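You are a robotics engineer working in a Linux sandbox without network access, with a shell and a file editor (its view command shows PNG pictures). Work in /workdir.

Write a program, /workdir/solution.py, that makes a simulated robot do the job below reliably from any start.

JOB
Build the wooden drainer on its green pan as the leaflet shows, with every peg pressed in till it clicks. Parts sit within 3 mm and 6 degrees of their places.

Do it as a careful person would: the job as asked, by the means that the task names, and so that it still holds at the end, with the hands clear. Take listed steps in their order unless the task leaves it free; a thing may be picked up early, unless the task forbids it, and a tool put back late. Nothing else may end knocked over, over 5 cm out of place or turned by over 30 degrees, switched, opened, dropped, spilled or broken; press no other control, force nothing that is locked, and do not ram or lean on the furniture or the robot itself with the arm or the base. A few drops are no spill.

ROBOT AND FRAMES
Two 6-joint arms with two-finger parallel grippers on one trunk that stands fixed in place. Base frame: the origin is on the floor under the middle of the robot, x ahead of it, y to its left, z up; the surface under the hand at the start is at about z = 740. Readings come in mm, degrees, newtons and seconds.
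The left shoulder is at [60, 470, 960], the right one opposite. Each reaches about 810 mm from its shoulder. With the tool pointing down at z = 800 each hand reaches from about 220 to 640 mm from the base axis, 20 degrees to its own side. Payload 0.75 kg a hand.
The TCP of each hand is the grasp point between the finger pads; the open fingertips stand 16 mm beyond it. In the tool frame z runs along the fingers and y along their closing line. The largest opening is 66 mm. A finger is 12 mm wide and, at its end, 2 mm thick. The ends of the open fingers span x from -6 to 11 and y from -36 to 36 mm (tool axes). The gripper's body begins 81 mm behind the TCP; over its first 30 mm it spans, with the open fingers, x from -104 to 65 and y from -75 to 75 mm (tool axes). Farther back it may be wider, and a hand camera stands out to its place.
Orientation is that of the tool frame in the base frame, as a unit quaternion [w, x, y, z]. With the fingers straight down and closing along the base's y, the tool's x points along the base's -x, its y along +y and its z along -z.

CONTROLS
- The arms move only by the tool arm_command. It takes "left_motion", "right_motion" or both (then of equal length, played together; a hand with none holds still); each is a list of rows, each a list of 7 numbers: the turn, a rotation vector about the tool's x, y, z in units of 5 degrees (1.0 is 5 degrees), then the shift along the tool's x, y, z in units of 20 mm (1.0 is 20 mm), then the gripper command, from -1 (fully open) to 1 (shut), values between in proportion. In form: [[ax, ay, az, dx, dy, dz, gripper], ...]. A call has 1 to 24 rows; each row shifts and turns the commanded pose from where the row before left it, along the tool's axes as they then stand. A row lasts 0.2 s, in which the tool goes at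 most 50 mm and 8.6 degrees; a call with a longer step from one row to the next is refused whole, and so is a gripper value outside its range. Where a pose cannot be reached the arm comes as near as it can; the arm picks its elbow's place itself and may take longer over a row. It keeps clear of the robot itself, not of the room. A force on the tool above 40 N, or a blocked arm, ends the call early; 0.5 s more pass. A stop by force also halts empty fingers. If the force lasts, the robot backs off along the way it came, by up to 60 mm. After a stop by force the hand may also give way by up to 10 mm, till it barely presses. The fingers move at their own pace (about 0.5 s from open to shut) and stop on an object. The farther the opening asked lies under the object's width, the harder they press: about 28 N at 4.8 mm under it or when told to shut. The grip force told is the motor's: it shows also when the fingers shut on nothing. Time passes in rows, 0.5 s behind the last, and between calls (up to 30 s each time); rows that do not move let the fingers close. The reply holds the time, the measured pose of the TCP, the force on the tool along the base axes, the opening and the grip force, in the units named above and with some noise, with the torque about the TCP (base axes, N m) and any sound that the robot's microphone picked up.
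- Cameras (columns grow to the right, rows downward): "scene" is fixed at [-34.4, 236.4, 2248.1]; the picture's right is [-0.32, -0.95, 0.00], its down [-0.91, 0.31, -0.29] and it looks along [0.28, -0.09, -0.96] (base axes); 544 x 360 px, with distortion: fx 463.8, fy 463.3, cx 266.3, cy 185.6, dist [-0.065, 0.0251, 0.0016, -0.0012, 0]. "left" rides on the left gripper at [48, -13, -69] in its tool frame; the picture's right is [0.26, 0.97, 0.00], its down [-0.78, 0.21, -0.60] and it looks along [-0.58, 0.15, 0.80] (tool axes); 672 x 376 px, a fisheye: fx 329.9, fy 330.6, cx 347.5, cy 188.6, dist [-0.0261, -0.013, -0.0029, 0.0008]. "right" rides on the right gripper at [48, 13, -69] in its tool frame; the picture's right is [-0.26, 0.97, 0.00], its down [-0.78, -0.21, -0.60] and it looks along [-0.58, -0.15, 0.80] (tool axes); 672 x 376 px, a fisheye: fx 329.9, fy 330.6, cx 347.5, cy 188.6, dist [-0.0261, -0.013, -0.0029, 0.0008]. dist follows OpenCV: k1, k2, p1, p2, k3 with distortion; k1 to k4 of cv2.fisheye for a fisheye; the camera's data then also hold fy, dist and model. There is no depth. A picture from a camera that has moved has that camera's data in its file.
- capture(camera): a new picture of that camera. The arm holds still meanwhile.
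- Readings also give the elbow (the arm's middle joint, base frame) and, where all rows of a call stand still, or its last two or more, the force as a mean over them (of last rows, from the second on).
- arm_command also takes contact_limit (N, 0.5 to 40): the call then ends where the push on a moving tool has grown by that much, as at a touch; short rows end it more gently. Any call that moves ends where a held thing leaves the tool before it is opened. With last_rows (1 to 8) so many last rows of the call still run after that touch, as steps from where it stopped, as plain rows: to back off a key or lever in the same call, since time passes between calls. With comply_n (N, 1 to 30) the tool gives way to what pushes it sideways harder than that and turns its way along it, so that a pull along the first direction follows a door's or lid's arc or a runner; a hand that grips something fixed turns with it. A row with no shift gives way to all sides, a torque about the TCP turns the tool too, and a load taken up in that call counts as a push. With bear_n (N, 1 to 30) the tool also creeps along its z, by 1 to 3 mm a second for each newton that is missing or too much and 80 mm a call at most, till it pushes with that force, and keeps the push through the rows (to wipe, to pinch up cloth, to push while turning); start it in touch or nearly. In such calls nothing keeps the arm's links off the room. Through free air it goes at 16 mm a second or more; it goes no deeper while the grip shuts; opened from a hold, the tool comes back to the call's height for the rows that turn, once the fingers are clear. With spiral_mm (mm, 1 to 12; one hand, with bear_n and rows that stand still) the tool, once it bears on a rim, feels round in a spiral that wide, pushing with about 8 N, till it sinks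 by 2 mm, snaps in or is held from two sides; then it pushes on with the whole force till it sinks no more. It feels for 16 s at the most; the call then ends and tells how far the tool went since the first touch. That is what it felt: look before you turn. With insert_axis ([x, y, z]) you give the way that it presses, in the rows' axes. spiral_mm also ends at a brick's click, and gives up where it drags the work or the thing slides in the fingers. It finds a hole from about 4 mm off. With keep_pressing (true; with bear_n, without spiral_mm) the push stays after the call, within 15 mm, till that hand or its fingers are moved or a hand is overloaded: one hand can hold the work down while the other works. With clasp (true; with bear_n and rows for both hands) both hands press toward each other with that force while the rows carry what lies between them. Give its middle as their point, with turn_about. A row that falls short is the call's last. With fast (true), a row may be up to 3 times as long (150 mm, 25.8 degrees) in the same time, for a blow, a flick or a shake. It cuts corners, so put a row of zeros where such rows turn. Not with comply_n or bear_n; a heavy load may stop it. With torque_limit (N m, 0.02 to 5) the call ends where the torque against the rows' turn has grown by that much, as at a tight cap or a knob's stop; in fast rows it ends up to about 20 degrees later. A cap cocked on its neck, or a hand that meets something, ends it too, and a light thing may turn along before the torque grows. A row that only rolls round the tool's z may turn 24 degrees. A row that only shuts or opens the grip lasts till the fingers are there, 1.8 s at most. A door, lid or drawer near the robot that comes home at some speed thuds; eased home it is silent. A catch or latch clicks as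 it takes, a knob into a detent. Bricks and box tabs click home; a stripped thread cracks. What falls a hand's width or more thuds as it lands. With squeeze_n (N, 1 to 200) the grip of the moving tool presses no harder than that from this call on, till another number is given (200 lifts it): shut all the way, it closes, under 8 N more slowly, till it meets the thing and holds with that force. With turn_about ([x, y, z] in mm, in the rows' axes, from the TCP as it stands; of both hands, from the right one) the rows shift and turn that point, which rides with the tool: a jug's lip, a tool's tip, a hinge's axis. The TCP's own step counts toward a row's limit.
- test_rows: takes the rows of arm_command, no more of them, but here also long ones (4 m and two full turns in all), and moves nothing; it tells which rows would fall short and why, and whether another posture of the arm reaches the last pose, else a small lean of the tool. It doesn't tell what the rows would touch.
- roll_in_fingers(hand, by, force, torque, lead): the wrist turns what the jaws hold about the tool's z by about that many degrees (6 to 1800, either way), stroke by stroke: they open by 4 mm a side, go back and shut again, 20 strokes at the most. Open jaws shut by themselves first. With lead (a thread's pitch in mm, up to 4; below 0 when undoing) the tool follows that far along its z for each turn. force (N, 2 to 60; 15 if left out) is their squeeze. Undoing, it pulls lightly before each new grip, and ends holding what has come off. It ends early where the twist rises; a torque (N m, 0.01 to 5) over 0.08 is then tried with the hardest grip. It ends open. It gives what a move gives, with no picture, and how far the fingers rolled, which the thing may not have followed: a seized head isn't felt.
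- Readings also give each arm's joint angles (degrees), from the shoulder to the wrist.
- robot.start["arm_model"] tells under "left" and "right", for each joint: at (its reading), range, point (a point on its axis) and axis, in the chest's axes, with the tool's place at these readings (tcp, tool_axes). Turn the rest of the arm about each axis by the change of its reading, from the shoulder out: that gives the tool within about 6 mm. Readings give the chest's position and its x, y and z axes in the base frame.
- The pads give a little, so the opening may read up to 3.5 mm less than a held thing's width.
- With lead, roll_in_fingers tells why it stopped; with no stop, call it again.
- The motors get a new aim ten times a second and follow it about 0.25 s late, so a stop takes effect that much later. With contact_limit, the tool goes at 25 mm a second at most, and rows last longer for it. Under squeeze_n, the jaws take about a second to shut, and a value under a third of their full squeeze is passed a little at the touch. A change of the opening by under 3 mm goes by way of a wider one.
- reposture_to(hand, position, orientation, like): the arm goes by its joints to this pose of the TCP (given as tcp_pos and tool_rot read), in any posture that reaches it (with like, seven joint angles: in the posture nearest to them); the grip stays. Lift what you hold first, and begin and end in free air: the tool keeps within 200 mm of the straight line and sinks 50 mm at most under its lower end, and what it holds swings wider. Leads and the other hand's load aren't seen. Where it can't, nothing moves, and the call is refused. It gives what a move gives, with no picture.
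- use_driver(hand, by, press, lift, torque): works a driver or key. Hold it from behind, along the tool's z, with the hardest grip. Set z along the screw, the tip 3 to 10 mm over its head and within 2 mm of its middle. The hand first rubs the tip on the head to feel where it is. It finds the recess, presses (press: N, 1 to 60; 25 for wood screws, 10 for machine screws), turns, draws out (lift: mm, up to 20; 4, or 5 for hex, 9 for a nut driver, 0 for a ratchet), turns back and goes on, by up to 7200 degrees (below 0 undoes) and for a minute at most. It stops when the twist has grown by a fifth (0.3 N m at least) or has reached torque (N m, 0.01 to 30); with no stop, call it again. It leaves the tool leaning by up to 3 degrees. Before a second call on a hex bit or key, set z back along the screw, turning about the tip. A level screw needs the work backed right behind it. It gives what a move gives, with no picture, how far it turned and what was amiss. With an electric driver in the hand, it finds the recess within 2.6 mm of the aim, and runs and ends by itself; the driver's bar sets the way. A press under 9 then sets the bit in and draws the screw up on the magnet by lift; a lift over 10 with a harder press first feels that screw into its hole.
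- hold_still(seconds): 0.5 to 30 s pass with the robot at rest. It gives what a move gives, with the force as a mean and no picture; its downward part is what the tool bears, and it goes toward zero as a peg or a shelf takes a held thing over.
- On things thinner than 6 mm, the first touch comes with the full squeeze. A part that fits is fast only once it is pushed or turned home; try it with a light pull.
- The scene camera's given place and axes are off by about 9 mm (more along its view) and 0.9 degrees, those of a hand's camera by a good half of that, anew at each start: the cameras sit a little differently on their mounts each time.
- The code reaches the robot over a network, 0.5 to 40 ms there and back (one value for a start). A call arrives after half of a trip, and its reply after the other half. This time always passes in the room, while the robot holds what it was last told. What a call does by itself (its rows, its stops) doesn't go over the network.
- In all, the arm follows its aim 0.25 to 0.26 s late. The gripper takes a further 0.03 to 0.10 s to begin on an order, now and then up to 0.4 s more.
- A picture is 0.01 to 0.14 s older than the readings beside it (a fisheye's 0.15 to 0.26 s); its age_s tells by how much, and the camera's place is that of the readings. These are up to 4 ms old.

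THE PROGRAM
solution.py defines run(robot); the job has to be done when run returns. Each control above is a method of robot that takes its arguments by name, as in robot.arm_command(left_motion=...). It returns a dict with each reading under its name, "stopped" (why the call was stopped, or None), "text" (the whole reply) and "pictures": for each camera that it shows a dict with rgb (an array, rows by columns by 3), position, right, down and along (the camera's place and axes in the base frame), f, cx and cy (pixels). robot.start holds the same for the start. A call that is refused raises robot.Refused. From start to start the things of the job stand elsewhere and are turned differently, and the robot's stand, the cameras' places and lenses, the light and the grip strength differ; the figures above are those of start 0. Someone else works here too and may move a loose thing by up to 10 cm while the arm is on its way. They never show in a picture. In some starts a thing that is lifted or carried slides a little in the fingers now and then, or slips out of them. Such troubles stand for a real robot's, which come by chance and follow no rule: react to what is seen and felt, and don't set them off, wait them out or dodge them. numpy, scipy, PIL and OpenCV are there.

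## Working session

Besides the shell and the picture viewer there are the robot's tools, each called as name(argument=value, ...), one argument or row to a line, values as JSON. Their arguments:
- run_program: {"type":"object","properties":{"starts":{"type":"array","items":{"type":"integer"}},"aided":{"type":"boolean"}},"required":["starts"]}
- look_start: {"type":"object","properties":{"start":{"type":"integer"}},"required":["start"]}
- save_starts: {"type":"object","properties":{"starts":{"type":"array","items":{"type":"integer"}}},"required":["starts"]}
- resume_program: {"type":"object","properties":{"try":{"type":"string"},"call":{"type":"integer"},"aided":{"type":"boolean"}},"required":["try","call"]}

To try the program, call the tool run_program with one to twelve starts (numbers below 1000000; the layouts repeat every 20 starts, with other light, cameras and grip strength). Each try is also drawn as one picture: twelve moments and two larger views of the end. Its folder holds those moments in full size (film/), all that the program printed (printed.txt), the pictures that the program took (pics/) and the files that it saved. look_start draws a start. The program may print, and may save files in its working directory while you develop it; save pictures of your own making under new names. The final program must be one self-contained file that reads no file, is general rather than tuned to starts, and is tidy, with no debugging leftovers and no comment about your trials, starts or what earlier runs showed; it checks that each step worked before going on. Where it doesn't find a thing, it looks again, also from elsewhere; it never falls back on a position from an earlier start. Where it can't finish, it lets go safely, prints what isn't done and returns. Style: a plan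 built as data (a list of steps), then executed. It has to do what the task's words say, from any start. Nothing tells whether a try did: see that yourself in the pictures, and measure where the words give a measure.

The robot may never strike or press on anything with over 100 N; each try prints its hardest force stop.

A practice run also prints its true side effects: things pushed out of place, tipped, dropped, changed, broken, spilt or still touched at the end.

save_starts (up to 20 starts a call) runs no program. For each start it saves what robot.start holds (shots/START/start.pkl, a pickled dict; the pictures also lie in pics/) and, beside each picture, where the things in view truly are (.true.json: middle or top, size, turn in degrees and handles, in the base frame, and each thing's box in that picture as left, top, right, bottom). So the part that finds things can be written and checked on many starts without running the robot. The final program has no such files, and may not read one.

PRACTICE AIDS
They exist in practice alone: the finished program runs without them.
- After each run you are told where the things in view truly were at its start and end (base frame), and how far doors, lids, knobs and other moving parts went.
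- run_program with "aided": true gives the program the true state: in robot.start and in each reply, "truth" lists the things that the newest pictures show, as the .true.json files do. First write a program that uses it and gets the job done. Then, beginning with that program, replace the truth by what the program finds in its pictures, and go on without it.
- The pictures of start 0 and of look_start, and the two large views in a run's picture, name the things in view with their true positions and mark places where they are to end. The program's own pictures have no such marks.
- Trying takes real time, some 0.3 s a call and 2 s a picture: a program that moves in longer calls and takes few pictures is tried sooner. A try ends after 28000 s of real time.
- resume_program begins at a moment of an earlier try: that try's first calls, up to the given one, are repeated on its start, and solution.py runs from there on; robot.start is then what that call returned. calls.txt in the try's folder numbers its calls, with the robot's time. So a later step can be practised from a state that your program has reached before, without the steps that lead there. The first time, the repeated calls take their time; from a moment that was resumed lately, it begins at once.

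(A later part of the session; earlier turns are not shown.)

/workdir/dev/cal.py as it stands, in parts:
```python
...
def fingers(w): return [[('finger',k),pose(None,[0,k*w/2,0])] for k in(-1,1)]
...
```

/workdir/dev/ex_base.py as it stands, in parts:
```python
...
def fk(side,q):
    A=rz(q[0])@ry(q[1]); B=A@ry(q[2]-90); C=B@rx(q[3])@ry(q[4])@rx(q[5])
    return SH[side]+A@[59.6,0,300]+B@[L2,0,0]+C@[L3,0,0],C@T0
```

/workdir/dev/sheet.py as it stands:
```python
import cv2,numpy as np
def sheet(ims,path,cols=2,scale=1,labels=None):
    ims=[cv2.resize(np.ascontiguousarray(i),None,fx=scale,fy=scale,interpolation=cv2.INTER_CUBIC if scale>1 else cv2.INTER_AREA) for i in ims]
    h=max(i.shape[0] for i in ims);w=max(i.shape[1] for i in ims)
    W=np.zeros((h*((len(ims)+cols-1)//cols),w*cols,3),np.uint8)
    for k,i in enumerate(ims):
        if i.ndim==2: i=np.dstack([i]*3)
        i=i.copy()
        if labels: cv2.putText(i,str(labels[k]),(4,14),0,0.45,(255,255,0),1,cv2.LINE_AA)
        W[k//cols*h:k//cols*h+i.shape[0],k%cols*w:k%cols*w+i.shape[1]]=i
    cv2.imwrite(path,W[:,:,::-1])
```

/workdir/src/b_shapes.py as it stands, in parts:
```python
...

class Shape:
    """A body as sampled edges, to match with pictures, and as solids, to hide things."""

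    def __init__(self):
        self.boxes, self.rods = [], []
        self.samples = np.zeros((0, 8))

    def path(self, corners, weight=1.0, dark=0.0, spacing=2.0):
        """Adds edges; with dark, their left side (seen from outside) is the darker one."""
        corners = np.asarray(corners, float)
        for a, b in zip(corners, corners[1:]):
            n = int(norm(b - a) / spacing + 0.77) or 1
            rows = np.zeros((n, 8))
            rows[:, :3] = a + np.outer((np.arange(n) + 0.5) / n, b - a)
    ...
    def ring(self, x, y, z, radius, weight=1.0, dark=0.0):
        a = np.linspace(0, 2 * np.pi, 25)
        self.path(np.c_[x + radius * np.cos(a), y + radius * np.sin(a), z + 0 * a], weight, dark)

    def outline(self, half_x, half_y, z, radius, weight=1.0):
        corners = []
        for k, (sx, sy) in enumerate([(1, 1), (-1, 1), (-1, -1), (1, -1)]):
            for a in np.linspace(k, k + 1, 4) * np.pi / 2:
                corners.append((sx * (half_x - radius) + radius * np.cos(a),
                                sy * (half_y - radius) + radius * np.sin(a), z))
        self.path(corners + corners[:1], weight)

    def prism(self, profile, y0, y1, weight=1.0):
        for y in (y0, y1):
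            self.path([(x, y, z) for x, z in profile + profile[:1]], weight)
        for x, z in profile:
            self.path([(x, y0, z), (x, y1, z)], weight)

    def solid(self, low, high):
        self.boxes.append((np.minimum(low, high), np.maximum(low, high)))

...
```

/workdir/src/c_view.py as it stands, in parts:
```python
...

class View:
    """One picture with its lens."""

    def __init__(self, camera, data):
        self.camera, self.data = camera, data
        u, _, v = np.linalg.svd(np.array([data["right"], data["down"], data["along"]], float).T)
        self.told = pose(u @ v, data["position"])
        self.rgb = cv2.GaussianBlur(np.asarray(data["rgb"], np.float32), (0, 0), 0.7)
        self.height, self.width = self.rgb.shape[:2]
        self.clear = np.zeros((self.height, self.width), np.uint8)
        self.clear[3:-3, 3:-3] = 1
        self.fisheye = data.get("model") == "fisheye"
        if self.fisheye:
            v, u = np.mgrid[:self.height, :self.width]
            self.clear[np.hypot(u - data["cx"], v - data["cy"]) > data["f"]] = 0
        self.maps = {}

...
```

```bash
cd /workdir; cat > src/a_geometry.py <<'E'
import itertools
from collections import namedtuple

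import cv2
import numpy as np
from scipy.spatial.transform import Rotation


# ---------------------------------------------------------------- geometry
# Lengths are in mm and angles in degrees. A pose is a 4 x 4 matrix; a step is a
# small turn and shift (6 numbers). Most helpers also take stacks of them.

RAD = np.pi / 180
EX, EY, EZ = np.eye(3)
DOWN = np.diag([-1.0, 1.0, -1.0])


class Trouble(Exception):
    """A step did not work out."""


def norm(v):
    return np.sqrt(np.einsum("...i,...i", v, v))


def unit(v):
    v = np.asarray(v, float)
    return v / (norm(v)[..., None] + 1e-12)


def wrap(angle, period=360.0):
    return (angle + period / 2) % period - period / 2


def skew(v):
    return np.cross(np.eye(3), np.asarray(v)[..., None, :])


def turn(vector):
    vector = np.asarray(vector, float)
    if vector.ndim == 1:
        return cv2.Rodrigues(vector * RAD)[0]
    return Rotation.from_rotvec(vector.reshape(-1, 3) * RAD).as_matrix().reshape(vector.shape + (3,))


def turn_of(matrix):
    return Rotation.from_matrix(matrix[..., :3, :3]).as_rotvec(degrees=True)


def turn_about(axis, angle):
    i, j = (axis + 1) % 3, (axis + 2) % 3
    out = np.zeros(np.shape(angle) + (3, 3))
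    out[..., axis, axis] = 1
    out[..., i, i] = out[..., j, j] = np.cos(np.radians(angle))
    out[..., j, i] = np.sin(np.radians(angle))
    out[..., i, j] = -out[..., j, i]
    return out


def rx(angle):
    return turn_about(0, angle)


def ry(angle):
    return turn_about(1, angle)


def rz(angle):
    return turn_about(2, angle)


def pose(rotation=np.eye(3), position=(0, 0, 0)):
    out = np.zeros(np.broadcast_shapes(np.shape(rotation)[:-2], np.shape(position)[:-1]) + (4, 4))
    out[..., :3, :3], out[..., :3, 3], out[..., 3, 3] = rotation, position, 1
    return out


def at(x, y, z):
    return pose(position=(x, y, z))


def inverse(frame):
    back = np.swapaxes(frame[..., :3, :3], -1, -2)
    return pose(back, -(back @ frame[..., :3, 3:])[..., 0])


def apply(frame, points):
    points = np.asarray(points, float)
    turned = points @ np.swapaxes(frame[..., :3, :3], -1, -2)
    return turned + (frame[..., :3, 3] if points.ndim == 1 else frame[..., None, :3, 3])


def shifted(frame, offset):
    return pose(frame[..., :3, :3], frame[..., :3, 3] + offset)


def stepped(step):
    return pose(turn(step[..., :3]), step[..., 3:])


def step_of(frame):
    return np.concatenate([turn_of(frame), frame[..., :3, 3]], -1)


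def adjoint(frame):
    """Maps a step in the frame's own axes to the same motion in the outer axes."""
    out = np.zeros((6, 6))
    out[:3, :3] = out[3:, 3:] = frame[:3, :3]
    out[3:, :3] = skew(frame[:3, 3]) @ frame[:3, :3] * RAD
    return out


def heading(v):
    return np.degrees(np.arctan2(v[..., 1], v[..., 0]))


def angle_between(a, b):
    return np.degrees(np.arccos(np.clip((unit(a) * unit(b)).sum(-1), -1, 1)))


def swing(a, b):
    """The shortest rotation that takes direction a to direction b."""
    return turn(unit(np.cross(a, b)) * angle_between(a, b))


def lattice(low, high, spacing):
    """Points on the surface of a box."""
    axes = [np.linspace(a, b, int(np.ceil((b - a) / spacing)) + 1) for a, b in zip(low, high)]
    points = np.stack(np.meshgrid(*axes), -1).reshape(-1, 3)
    return points[(np.isclose(points, low) | np.isclose(points, high)).any(1)]
E
python - <<'E'
s=open('/workdir/src/b_shapes.py').read()
s=s.replace('''class Shape:
    """A body as sampled edges, to match with pictures, and as solids, to hide things."""

    def __init__(self):
        self.boxes, self.rods = [], []
''','''PEG_RADIUS, PEG_ROUND = 6.0, 3.0


class Shape:
    """A body as sampled edges, to match with pictures, and as solids, to hide things."""

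    def __init__(self, name, size):
        self.name, self.half = name, np.array(size) / 2
        self.boxes, self.rods = [], []
''')
s+='''

# ---------------------------------------------------------------- the kit
# Each part has its origin in its middle, x along its length and z up as built.

TABLE, MAT = 740.0, 8.0
PAN_FLOOR = -3.0
BEARERS_X, POT_X, RAILS_X = (-130.0, 60.0), 133.0, -35.0
RAIL_PITCH, BEARER_NOTCH, RAIL_NOTCH = 62.0, 10.0, 8.0
HOLE_DEPTH = 16.0
POT_WALL = 2.5


def pan_shape():
    shape = Shape("pan", (350, 204, 14))
    shape.outline(174.2, 100.6, 6, 10.4)
    shape.outline(173.4, 100.4, -5, 10.4, 0.5)
    shape.solid((-171, -98, -7), (171, 98, PAN_FLOOR))
    for k in (-1, 1):
        shape.solid((k * 172, -97, -7), (k * 174, 97, 6))
        shape.solid((-170, k * 98.5, -7), (170, k * 100.5, 6))
        ribs = [(x, k * 90.75, 6, 1.2) for x in BEARERS_X] + [(POT_X, k * 57.8, 20, 1.2)]
        for j in (-1, 1):
            ribs += [(x + j * 11.8, k * 55, 1.2, 12) for x in BEARERS_X] + [(POT_X + j * 31, k * 34.3, 1.2, 12)]
        for rib in ribs:
            shape.rib(*rib, PAN_FLOOR, PAN_FLOOR + 6, 0.5)
    return shape


def bar_shape(name, size, notches, notch_width, notch_depth, notch_side, holes=()):
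    shape = Shape(name, size)
    x, y, z = shape.half * (1, 1, notch_side)
    bed = z - notch_side * notch_depth
    profile, ends = [(x, z), (x, -z), (-x, -z), (-x, z)], [-x]
    for middle in notches:
        a, b = middle - notch_width / 2, middle + notch_width / 2
        profile += [(a, z), (a, bed), (b, bed), (b, z)]
        ends += [a, b]
    shape.prism(profile, -y, y)
    shape.solid((-x, -y, -z), (x, y, bed))
    for a, b in zip(ends[::2], ends[1::2] + [x]):
        shape.solid((a, -y, -z), (b, y, z))
    shape.holes = holes
    for hole in holes:
        shape.ring(hole, 0, abs(z), 6.2, 2, 1)
    return shape


def pot_shape():
    shape = Shape("pot", (110, 56, 85))
    x, y, z = shape.half
    shape.outline(x, y, z, 4.6)
    shape.outline(x - POT_WALL, y - POT_WALL, z, 2, 0.7)
    shape.outline(x, y, 1.5 - z, 4.6)
    shape.solid((2 - x, 2 - y, -z), (x - 2, y - 2, POT_WALL - z))
    for k in (-1, 1):
        shape.solid((k * (x - POT_WALL), 2 - y, -z), (k * (x - 0.5), y - 2, z - 0.5))
        shape.solid((2 - x, k * (y - POT_WALL), -z), (x - 2, k * (y - 0.5), z - 0.5))
    return shape


def divider_shape():
    shape = Shape("divider", (49, 4, 100))
    (x, y, z), radius = shape.half, 11.8
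    arc = [(x - radius + radius * np.cos(a), z - radius + radius * np.sin(a)) for a in np.linspace(0, np.pi / 2, 5)]
    half = [(x, 14 - z)] + arc
    for face in (-y, y):
        shape.path([(u, face, v) for u, v in half] + [(-u, face, v) for u, v in half[::-1]])
    shape.solid((-x, -y, -z), (x, y, z - 7))
    shape.solid((-18, -y, -z), (18, y, z))
    return shape


def peg_shape(name, length):
    shape = Shape(name, (2 * PEG_RADIUS, 2 * PEG_RADIUS, length))
    shape.rods.append((0, 0, -length / 2, length / 2))
    return shape


def stand_shape():
    shape = Shape("peg stand", (140, 230, 28))
    shape.solid(-shape.half, shape.half)
    return shape


PAN, POT, DIVIDER, STAND = pan_shape(), pot_shape(), divider_shape(), stand_shape()
BEARER = bar_shape("bearer", (176, 18, 26), (-RAIL_PITCH, 0, RAIL_PITCH), 21, BEARER_NOTCH, 1)
PLATE_RAIL = bar_shape("plate rail", (250, 20, 24), (-95, 95), 19, RAIL_NOTCH, -1, (-72, -36, 0, 36, 72))
GLASS_RAIL = bar_shape("glass rail", (250, 20, 24), (-95, 95), 19, RAIL_NOTCH, -1, (-72, 0, 72))
SHORT_PEG, TALL_PEG = peg_shape("short peg", 76), peg_shape("tall peg", 125)

ON_STAND = ([(SHORT_PEG, at(x, 46 * k, SHORT_PEG.half[2])) for x in (-48, 0) for k in range(2, -3, -1)]
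            + [(TALL_PEG, at(48, 46 * k, TALL_PEG.half[2])) for k in range(2, -1, -1)]
            + [(DIVIDER, pose(rz(-90), (157, 62, DIVIDER.half[2])))])
'''
open('/workdir/src/b_shapes.py','w').write(s)
E
cat > src/d_belief.py <<'E'
# ---------------------------------------------------------------- kinematics
# Poses here are measured from the arm's shoulder.

SHOULDERS = {"left": (60.0, 470.0, 960.0), "right": (60.0, -470.0, 960.0)}
UPPER_ARM, FOREARM, HAND = np.array([59.6, 0.0, 300.0]), 300.0, 199.8
JOINT_LOW = np.array([-100.0, -60.0, 34.0, -168.0, 14.0, -168.0])
JOINT_HIGH = np.array([100.0, 64.0, 165.0, 168.0, 120.0, 168.0])


def chain(joints):
    """The frames of upper arm, forearm, wrist and tool."""
    waist, shoulder, elbow, roll, bend, spin = np.moveaxis(np.asarray(joints, float), -1, 0)
    upper = pose(rz(waist) @ ry(shoulder))
    fore = upper @ pose(ry(elbow - 90) @ rx(roll), UPPER_ARM)
    wrist = fore @ pose(ry(bend) @ rx(spin), FOREARM * EX)
    return upper, fore, wrist, wrist @ pose(ry(90), HAND * EX)


def joints_for(tool):
    """The joint angles that reach a tool pose, or a stretched arm that points there."""
    wrist = tool[..., :3, 3] - HAND * tool[..., :3, 2]
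    upper, span = norm(UPPER_ARM), norm(wrist)

    def corner(near, far):
        return np.degrees(np.arccos(np.clip((near ** 2 + span ** 2 - far ** 2) / (2 * near * span), -1, 1)))

    waist, lean = heading(wrist), angle_between(wrist, EZ)
    shoulder = lean - corner(upper, FOREARM) - angle_between(UPPER_ARM, EZ)
    pitch = lean + corner(FOREARM, upper)
    hand = ry(90 - pitch) @ rz(-waist) @ tool[..., :3, :3] @ ry(-90)
    wrist_angles = np.degrees([np.arctan2(hand[..., 1, 0], -hand[..., 2, 0]), np.arccos(np.clip(hand[..., 0, 0], -1, 1)),
                               np.arctan2(hand[..., 0, 1], hand[..., 0, 2])])
    return np.stack([waist, shoulder, pitch - shoulder, *wrist_angles], -1)


def joint_slopes(joints):
    """The tool's step, in its own axes, for one degree of each joint."""
    upper, fore, wrist, tool = chain(joints)
    axes = np.array([EZ, upper[:3, 1], upper[:3, 1], fore[:3, 0], fore[:3, 1], wrist[:3, 0]])
    levers = tool[:3, 3] - np.array([link[:3, 3] for link in (upper, upper, fore, fore, wrist, wrist)])
    return np.c_[axes @ tool[:3, :3], np.cross(axes, levers) @ tool[:3, :3] * RAD].T


def joint_room(joints):
    return np.minimum(joints - JOINT_LOW, JOINT_HIGH - joints).min(-1)


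# ---------------------------------------------------------------- belief

class Belief:
    """One Kalman filter over the errors of all frames: arms, cameras and things."""

    def __init__(self):
        self.frames, self.cov = [], np.zeros((0, 0))

    def add(self, frame):
        self.frames.append(frame)
        self.cov = np.pad(self.cov, (0, 6))
        return slice(len(self.cov) - 6, len(self.cov))

    def relative(self, viewer, frame):
        """The frame as seen from the viewer: its pose, its slope over all errors and its covariance."""
        world = frame.world()
        slope = adjoint(inverse(world)) @ (frame.slope() - viewer.slope())
        return inverse(viewer.world()) @ world, slope, slope @ self.cov @ slope.T

    def fuse(self, slope, info, pull, floor):
        """Takes in a measurement, given as its information and as that times its value."""
        spread = slope @ self.cov
        gain = spread.T @ np.linalg.inv(np.eye(6) + info @ (spread @ slope.T + floor))
        steps = gain @ pull
        self.cov -= gain @ info @ spread
        self.cov = (self.cov + self.cov.T) / 2
        for frame in self.frames:
            frame.correct(steps[frame.index])


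class Frame:
    """An uncertain pose that rides on its parent."""

    def __init__(self, belief, parent, local, sigma):
        self.belief, self.index = belief, belief.add(self)
        self.put(parent, local, sigma)

    def put(self, parent, local, sigma):
        self.parent, self.local = parent, local
        self.doubt(sigma, keep=0.0)

    def doubt(self, sigma, keep=1.0):
        cov = self.belief.cov
        cov[self.index] *= keep
        cov[:, self.index] *= keep
        cov[self.index, self.index] += np.diag(np.square(sigma))

    def world(self):
        return self.parent.world() @ self.local if self.parent else self.local

    def slope(self):
        slope = self.parent.slope() if self.parent else np.zeros((6, len(self.belief.cov)))
        slope[:, self.index] = adjoint(self.world()) @ self.own_slope()
        return slope

    def own_slope(self):
        return np.eye(6)

    def correct(self, step):
        self.local = self.local @ stepped(step)

    def rides_on(self, frame):
        return self is frame or (self.parent is not None and self.parent.rides_on(frame))


class Linkage(Frame):
    """The tool as the joints place it; its errors are the offsets of their readings."""

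    def __init__(self, belief, parent, sigma):
        super().__init__(belief, parent, pose(), sigma)
        self.joints, self.offsets = np.zeros(6), np.zeros(6)

    def own_slope(self):
        return joint_slopes(self.joints + self.offsets)

    def correct(self, step):
        self.offsets = self.offsets + step
        self.local = chain(self.joints + self.offsets)[-1]
E
cat > dev/build.py <<'E'
import glob,sys
def build(extra=(),out='/workdir/solution.py'):
    parts=[open(f).read().strip('\n') for f in sorted(glob.glob('/workdir/src/*.py'))]+[open(f'/workdir/dev/{e}.py').read() for e in extra]
    s='\n\n\n'.join(parts)+'\n'
    if out: open(out,'w').write(s)
    return s
if __name__=='__main__':
    s=build(sys.argv[1:]);compile(s,'solution.py','exec');print(len(s.splitlines()),'lines')
E
cat > dev/lib.py <<'E'
import sys,pickle,json,time,glob,os; sys.path.insert(0,'/workdir/dev')
for _f in sorted(glob.glob('/workdir/src/*.py')): exec(compile(open(_f).read(),_f,'exec'))
from sheet import sheet
np.set_printoptions(suppress=True,precision=2,linewidth=200)
E
python - <<'E'
exec(open('/workdir/dev/lib.py').read())
import ex_base as xb
q=np.array([-30,20,80,25,60,-40.]);p,R=xb.fk('left',q);T=chain(q)[-1]
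print(T[:3,3]+SHOULDERS['left']-p,abs(T[:3,:3]-R).max(),joints_for(T),joints_for(chain([q,q+1])[-1]))
print(joint_slopes(q)-np.array([step_of(inverse(T)@chain(q+e*.01)[-1])/.01 for e in np.eye(6)]).T)
for e in (30,34,40): print(e,norm(chain([0,50,e,0,50,0])[2][:3,3]))
for r in(550,570,585,595):
  for z in (-40,20,80): print(r,z,joints_for(pose(DOWN,(r,0,z-HAND))))
E
```

```text
[ 0. -0.  0.] 2.220446049250313e-16 [-30.  20.  80.  25.  60. -40.] [[-30.  20.  80.  25.  60. -40.]
 [-29.  21.  81.  26.  61. -39.]]
[[-0.  0.  0. -0. -0. -0.]
 [ 0.  0. -0.  0.  0.  0.]
 [-0.  0. -0.  0.  0.  0.]
 [-0. -0. -0.  0.  0.  0.]
 [-0. -0. -0.  0.  0. -0.]
 [ 0.  0.  0.  0.  0.  0.]]
30 597.7597616778826
34 593.9492076668016
40 586.8783900296607
550 -40 [ 0.   58.71 60.17  0.   61.12  0.  ]
550 20 [ 0.   52.22 60.67  0.   67.11  0.  ]
550 80 [ 0.   47.27 58.16  0.   74.58  0.  ]
570 -40 [ 0.   63.55 50.07  0.   66.37  0.  ]
570 20 [ 0.   57.24 50.67  0.   72.1   0.  ]
570 80 [ 0.   52.77 47.62  0.   79.62  0.  ]
585 -40 [ 0.   68.24 40.39  0.   71.37  0.  ]
585 20 [ 0.   62.   41.15  0.   76.85  0.  ]
585 80 [ 0.   58.15 37.15  0.   84.71  0.  ]
595 -40 [ 0.   72.54 31.58  0.   75.88  0.  ]
595 20 [ 0.   66.25 32.63  0.   81.12  0.  ]
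595 80 [ 0.   63.45 26.7   0.   89.85  0.  ]
```

```bash
cd /workdir; cat > src/e_arm.py <<'E'
# ---------------------------------------------------------------- arms

OPEN, SHUT = 66.0, 0.0
PINCH = np.array([4.0, 0.0, 10.0])
PLAY = np.array([0.15, 0.15, 0.15, 0.5, 0.5, 0.5])
FRICTION = np.array([0.14, 1.1, 0.42, 0.15, 0.2, 0.25])
STIFFNESS = np.array([43.0, 265.0, 227.0, 78.0, 37.0, 10.4]) * 1000


class Arm:
    """One arm: turns joint paths into rows and leads each joint by what its friction holds back."""

    def __init__(self, robot, belief, side):
        self.robot, self.side = robot, side
        self.base = Frame(belief, None, pose(position=SHOULDERS[side]), (0.5, 0.5, 0.5, 8, 8, 8))
        self.links = Linkage(belief, self.base, (0.8, 0.8, 1.0, 2.5, 3.0, 3.0))
        self.tool = Frame(belief, self.links, pose(), PLAY)
        self.read(robot.start)
        self.commanded, self.aim = chain(self.joints)[-1], self.joints
        self.mount = inverse(shifted(self.commanded, SHOULDERS[side])) @ camera_pose(robot.start["pictures"][side])
        self.eye = Frame(belief, self.tool, self.mount, (0.4, 0.4, 0.4, 4, 4, 8))
        self.lag = np.c_[np.zeros(6), FRICTION]
        self.lag_cov = np.array([np.diag([1.0, (0.3 * band) ** 2]) for band in FRICTION])
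        self.opening, self.load = OPEN, None

    @property
    def joints(self):
        return self.links.joints

    def read(self, reply):
        w, x, y, z = reply[self.side + "_tool_rot"]
        self.read_pose(pose(Rotation.from_quat([x, y, z, w]).as_matrix(), reply[self.side + "_tcp_pos"]))
        self.width = reply[self.side + "_gripper_width"]

    def read_pose(self, tool):
        joints = joints_for(shifted(tool, -np.array(SHOULDERS[self.side])))
        keep = np.exp(-0.02 - norm(joints - self.joints) / 30)
        self.links.joints = joints
        self.links.correct(0.0)
        self.links.doubt(np.full(6, 0.03 * np.sqrt(1 - keep)))
        self.tool.local = stepped(keep * step_of(self.tool.local))
        self.tool.doubt(PLAY * np.sqrt(1 - keep ** 2), keep)

    def solve(self, tool):
        """The joint readings at which the tool truly has this pose."""
        return joints_for(inverse(self.base.local) @ tool @ inverse(self.tool.local)) - self.links.offsets

    def frames(self, joints):
        upper, fore, wrist, tool = (self.base.local @ link for link in chain(joints + self.links.offsets))
        return upper, fore, wrist, tool @ self.tool.local

    def line_to(self, target):
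        start = self.tool.world()
        step = step_of(inverse(start) @ target)
        return self.solve(start @ stepped(np.linspace(0, 1, 2 + int(norm(step) / 8))[:, None] * step))

    def follow(self, path, pace=1.0, force=None):
        """Runs along a joint path. With a force (N, base axes) the tool is in touch and ends pushing so."""
        rows, expected, sense = [], self.joints, np.zeros(6)
        run = np.zeros(6)
        waypoints = paced(path, pace)
        for count, joints in enumerate(waypoints, 1):
            change = np.where(abs(joints - expected) > 0.03, joints - expected, 0.0)
            run = np.where(change * sense < 0, 0, run) + abs(change)
            sense = np.where(change, np.sign(change), sense)
            expected = expected + change
            self.aim = np.where(sense, expected - self.lag[:, 0] + sense * self.lag[:, 1], self.aim)
            push = 0.0 if force is None else self.sag_under(joints, force) * count / len(waypoints)
            rows += self.rows_to(self.aim + push)
        reply = self.send(rows + self.rows_to(self.aim + push))
        if force is None:
            self.learn_lag(sense, run)
        return reply

    def sag_under(self, joints, force):
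        torques = (force @ chain(joints)[-1][:3, :3]) @ joint_slopes(joints)[3:] / RAD
        return np.degrees(torques / STIFFNESS)

    def learn_lag(self, sense, run):
        for joint in np.flatnonzero(run > 0.1):
            row, cov = np.array([1.0, -sense[joint]]), self.lag_cov[joint]
            cov += np.diag([1.0, 0.05 * FRICTION[joint] ** 2]) * (0.03 ** 2 + 0.04 ** 2 * norm(run))
            gain = cov @ row / (row @ cov @ row + 0.08 ** 2)
            self.lag[joint] += gain * (self.joints[joint] - self.aim[joint] - row @ self.lag[joint])
            cov -= np.outer(gain, row @ cov)
        self.lag[:, 1] = np.clip(self.lag[:, 1], 0.3 * FRICTION, 1.8 * FRICTION)

    def rest(self, opening=None):
        """Stops pushing on anything, and then sets the fingers."""
        self.aim = self.joints - self.lag[:, 0]
        rows = self.rows_to(self.aim) + self.rows_to(self.aim)
        if opening is not None:
            self.opening = opening
            rows += self.rows_to(self.aim)
        return self.send(rows)

    def grip(self, opening):
        self.opening = opening
        return self.send(self.rows_to(self.aim) + self.rows_to(self.aim))

    def rows_to(self, joints):
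        step = step_of(inverse(self.commanded) @ chain(joints)[-1])
        count = 1 + int(max(norm(step[:3]) / 8.4, norm(step[3:]) / 49))
        poses = self.commanded @ stepped(np.linspace(0, 1, count + 1)[:, None] * step)
        self.commanded = poses[-1]
        rows = step_of(inverse(poses[:-1]) @ poses[1:]) / (5, 5, 5, 20, 20, 20)
        return [row + [1 - 2 * self.opening / OPEN] for row in rows.round(7).tolist()]

    def send(self, rows):
        for first in range(0, len(rows), 24):
            reply = self.robot.arm_command(**{self.side + "_motion": rows[first:first + 24]})
            self.read(reply)
            if reply["stopped"]:
                self.commanded, self.aim = chain(self.joints)[-1], self.joints
                self.lag[:, 0] = 0.0
                self.lag_cov[:, 0, 0] += 1.0
                raise Trouble(f"the {self.side} arm was stopped: {reply['stopped']}")
        return reply


def paced(path, pace):
    """Waypoints along a joint path, one for each row, starting and ending gently."""
    path = np.asarray(path)
    tools = chain(path)[-1]
    steps = step_of(inverse(tools[:-1]) @ tools[1:])
    effort = np.max([norm(steps[:, :3]) / 7, norm(steps[:, 3:]) / 40, abs(np.diff(path, axis=0)).max(1) / 10], 0)
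    along = np.r_[0, np.cumsum(effort + 1e-9)] / pace
    count = int(along[-1] + min(4, 2 * np.sqrt(along[-1]))) + 1
    speed = np.minimum(np.minimum(np.arange(count), np.arange(count)[::-1]) + 1, 4)
    marks = np.cumsum(speed) / speed.sum() * along[-1]
    return np.array([np.interp(marks, along, column) for column in path.T]).T


def joint_line(*corners):
    legs = [np.linspace(a, b, 2 + int((abs(b - a) / (1.5, 1.5, 2, 4, 4, 6)).max())) for a, b in zip(corners, corners[1:])]
    return np.vstack(legs)
E
python - <<'E'
s=open('/workdir/src/c_view.py').read()
s=s.replace('''    def __init__(self, camera, data):
        self.camera, self.data = camera, data
        u, _, v = np.linalg.svd(np.array([data["right"], data["down"], data["along"]], float).T)
        self.told = pose(u @ v, data["position"])
''','''    def __init__(self, eye, data):
        self.eye, self.data = eye, data
''').replace('''class View:
    """One picture with its lens."""''','''def camera_pose(data):
    u, _, v = np.linalg.svd(np.array([data["right"], data["down"], data["along"]], float).T)
    return pose(u @ v, data["position"])


class View:
    """One picture with its lens; eye is the frame of the camera that took it."""''')
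open('/workdir/src/c_view.py','w').write(s)
E
cat > dev/x_survey.py <<'E'
import pickle
def run(robot):
    b=Belief();A={s:Arm(robot,b,s) for s in SHOULDERS};log=[]
    def pack(r):
        r=dict(r);r['pictures']={k:dict(p,rgb=cv2.imencode('.png',p['rgb'])[1]) for k,p in r['pictures'].items()};return r
    log.append(('start',pack(robot.start)))
    def go(s,p,R,w=66,cap=True):
        a=A[s];a.opening=w;q=a.solve(pose(R,p));r=a.follow(joint_line(a.joints,q))
        log.append(('move',s,q,a.joints,a.lag.copy(),r))
        if cap: log.append(('cap',s,pack(robot.capture(camera=s))))
    go('right',(300,-520,1050),DOWN)
    go('left',(330,150,1030),rz(-15)@DOWN,40)
    go('left',(330,330,1030),rz(-15)@DOWN)
    go('left',(330,520,1030),rz(-15)@DOWN)
    go('left',(215,500,1030),ry(10)@DOWN,20)
    log.append(('cap','scene',pack(robot.capture(camera='scene'))))
    go('right',(280,-350,1030),rz(15)@DOWN,20)
    go('right',(400,-380,1050),rz(15)@DOWN)
    go('right',(300,-100,1030),rz(30)@DOWN)
    if abs(robot.start['left_tcp_pos'][0]-287)<1 and abs(robot.start['left_tcp_pos'][1]-41)<1:
        go('right',(330,-200,1000),DOWN,66,False)
        go('left',(330,40,1020),rz(-105)@ry(-70)@DOWN)
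        go('right',(330,-200,1000),rz(-90)@DOWN,66,False);log.append(('cap','left',pack(robot.capture(camera='left'))))
        go('right',(330,-200,1000),rz(90)@DOWN,12,False);log.append(('cap','left',pack(robot.capture(camera='left'))))
        go('right',(330,-140,1060),rz(90)@ry(-90)@DOWN,12,False);log.append(('cap','left',pack(robot.capture(camera='left'))))
    pickle.dump(log,open('log.pkl','wb'))
E
python dev/build.py x_survey; python - <<'E'
exec(open('/workdir/dev/lib.py').read())
for s,p,R in [('right',(300,-520,1050),DOWN),('left',(330,150,1030),rz(-15)@DOWN),('left',(330,520,1030),rz(-15)@DOWN),('left',(215,500,1030),ry(10)@DOWN),('right',(280,-350,1030),rz(15)@DOWN),('right',(300,-100,1030),rz(30)@DOWN),('left',(330,40,1020),rz(-105)@ry(-70)@DOWN),('right',(330,-200,1000),rz(-90)@DOWN),('right',(330,-140,1060),rz(90)@ry(-90)@DOWN)]:
    print(joints_for(pose(R,np.array(p)-SHOULDERS[s])))
E
```

```text
740 lines
[-11.77 -21.53 113.66  -0.    87.87 -11.77]
[-49.84  11.65  80.65  -0.    87.71 -34.84]
[ 10.49 -15.61 112.35   0.    83.27  25.49]
[  8.99 -31.77 125.53   1.56  96.12   9.02]
[ 28.61 -20.2  116.39   0.    83.81  13.61]
[57.03 16.22 74.09  0.   89.69 27.03]
[-37.97  16.13 102.41 -81.76  60.95 112.29]
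[ 45.     5.22  95.06   0.    79.72 135.  ]
[  25.74    2.65  128.37  107.56   70.87 -134.01]
```

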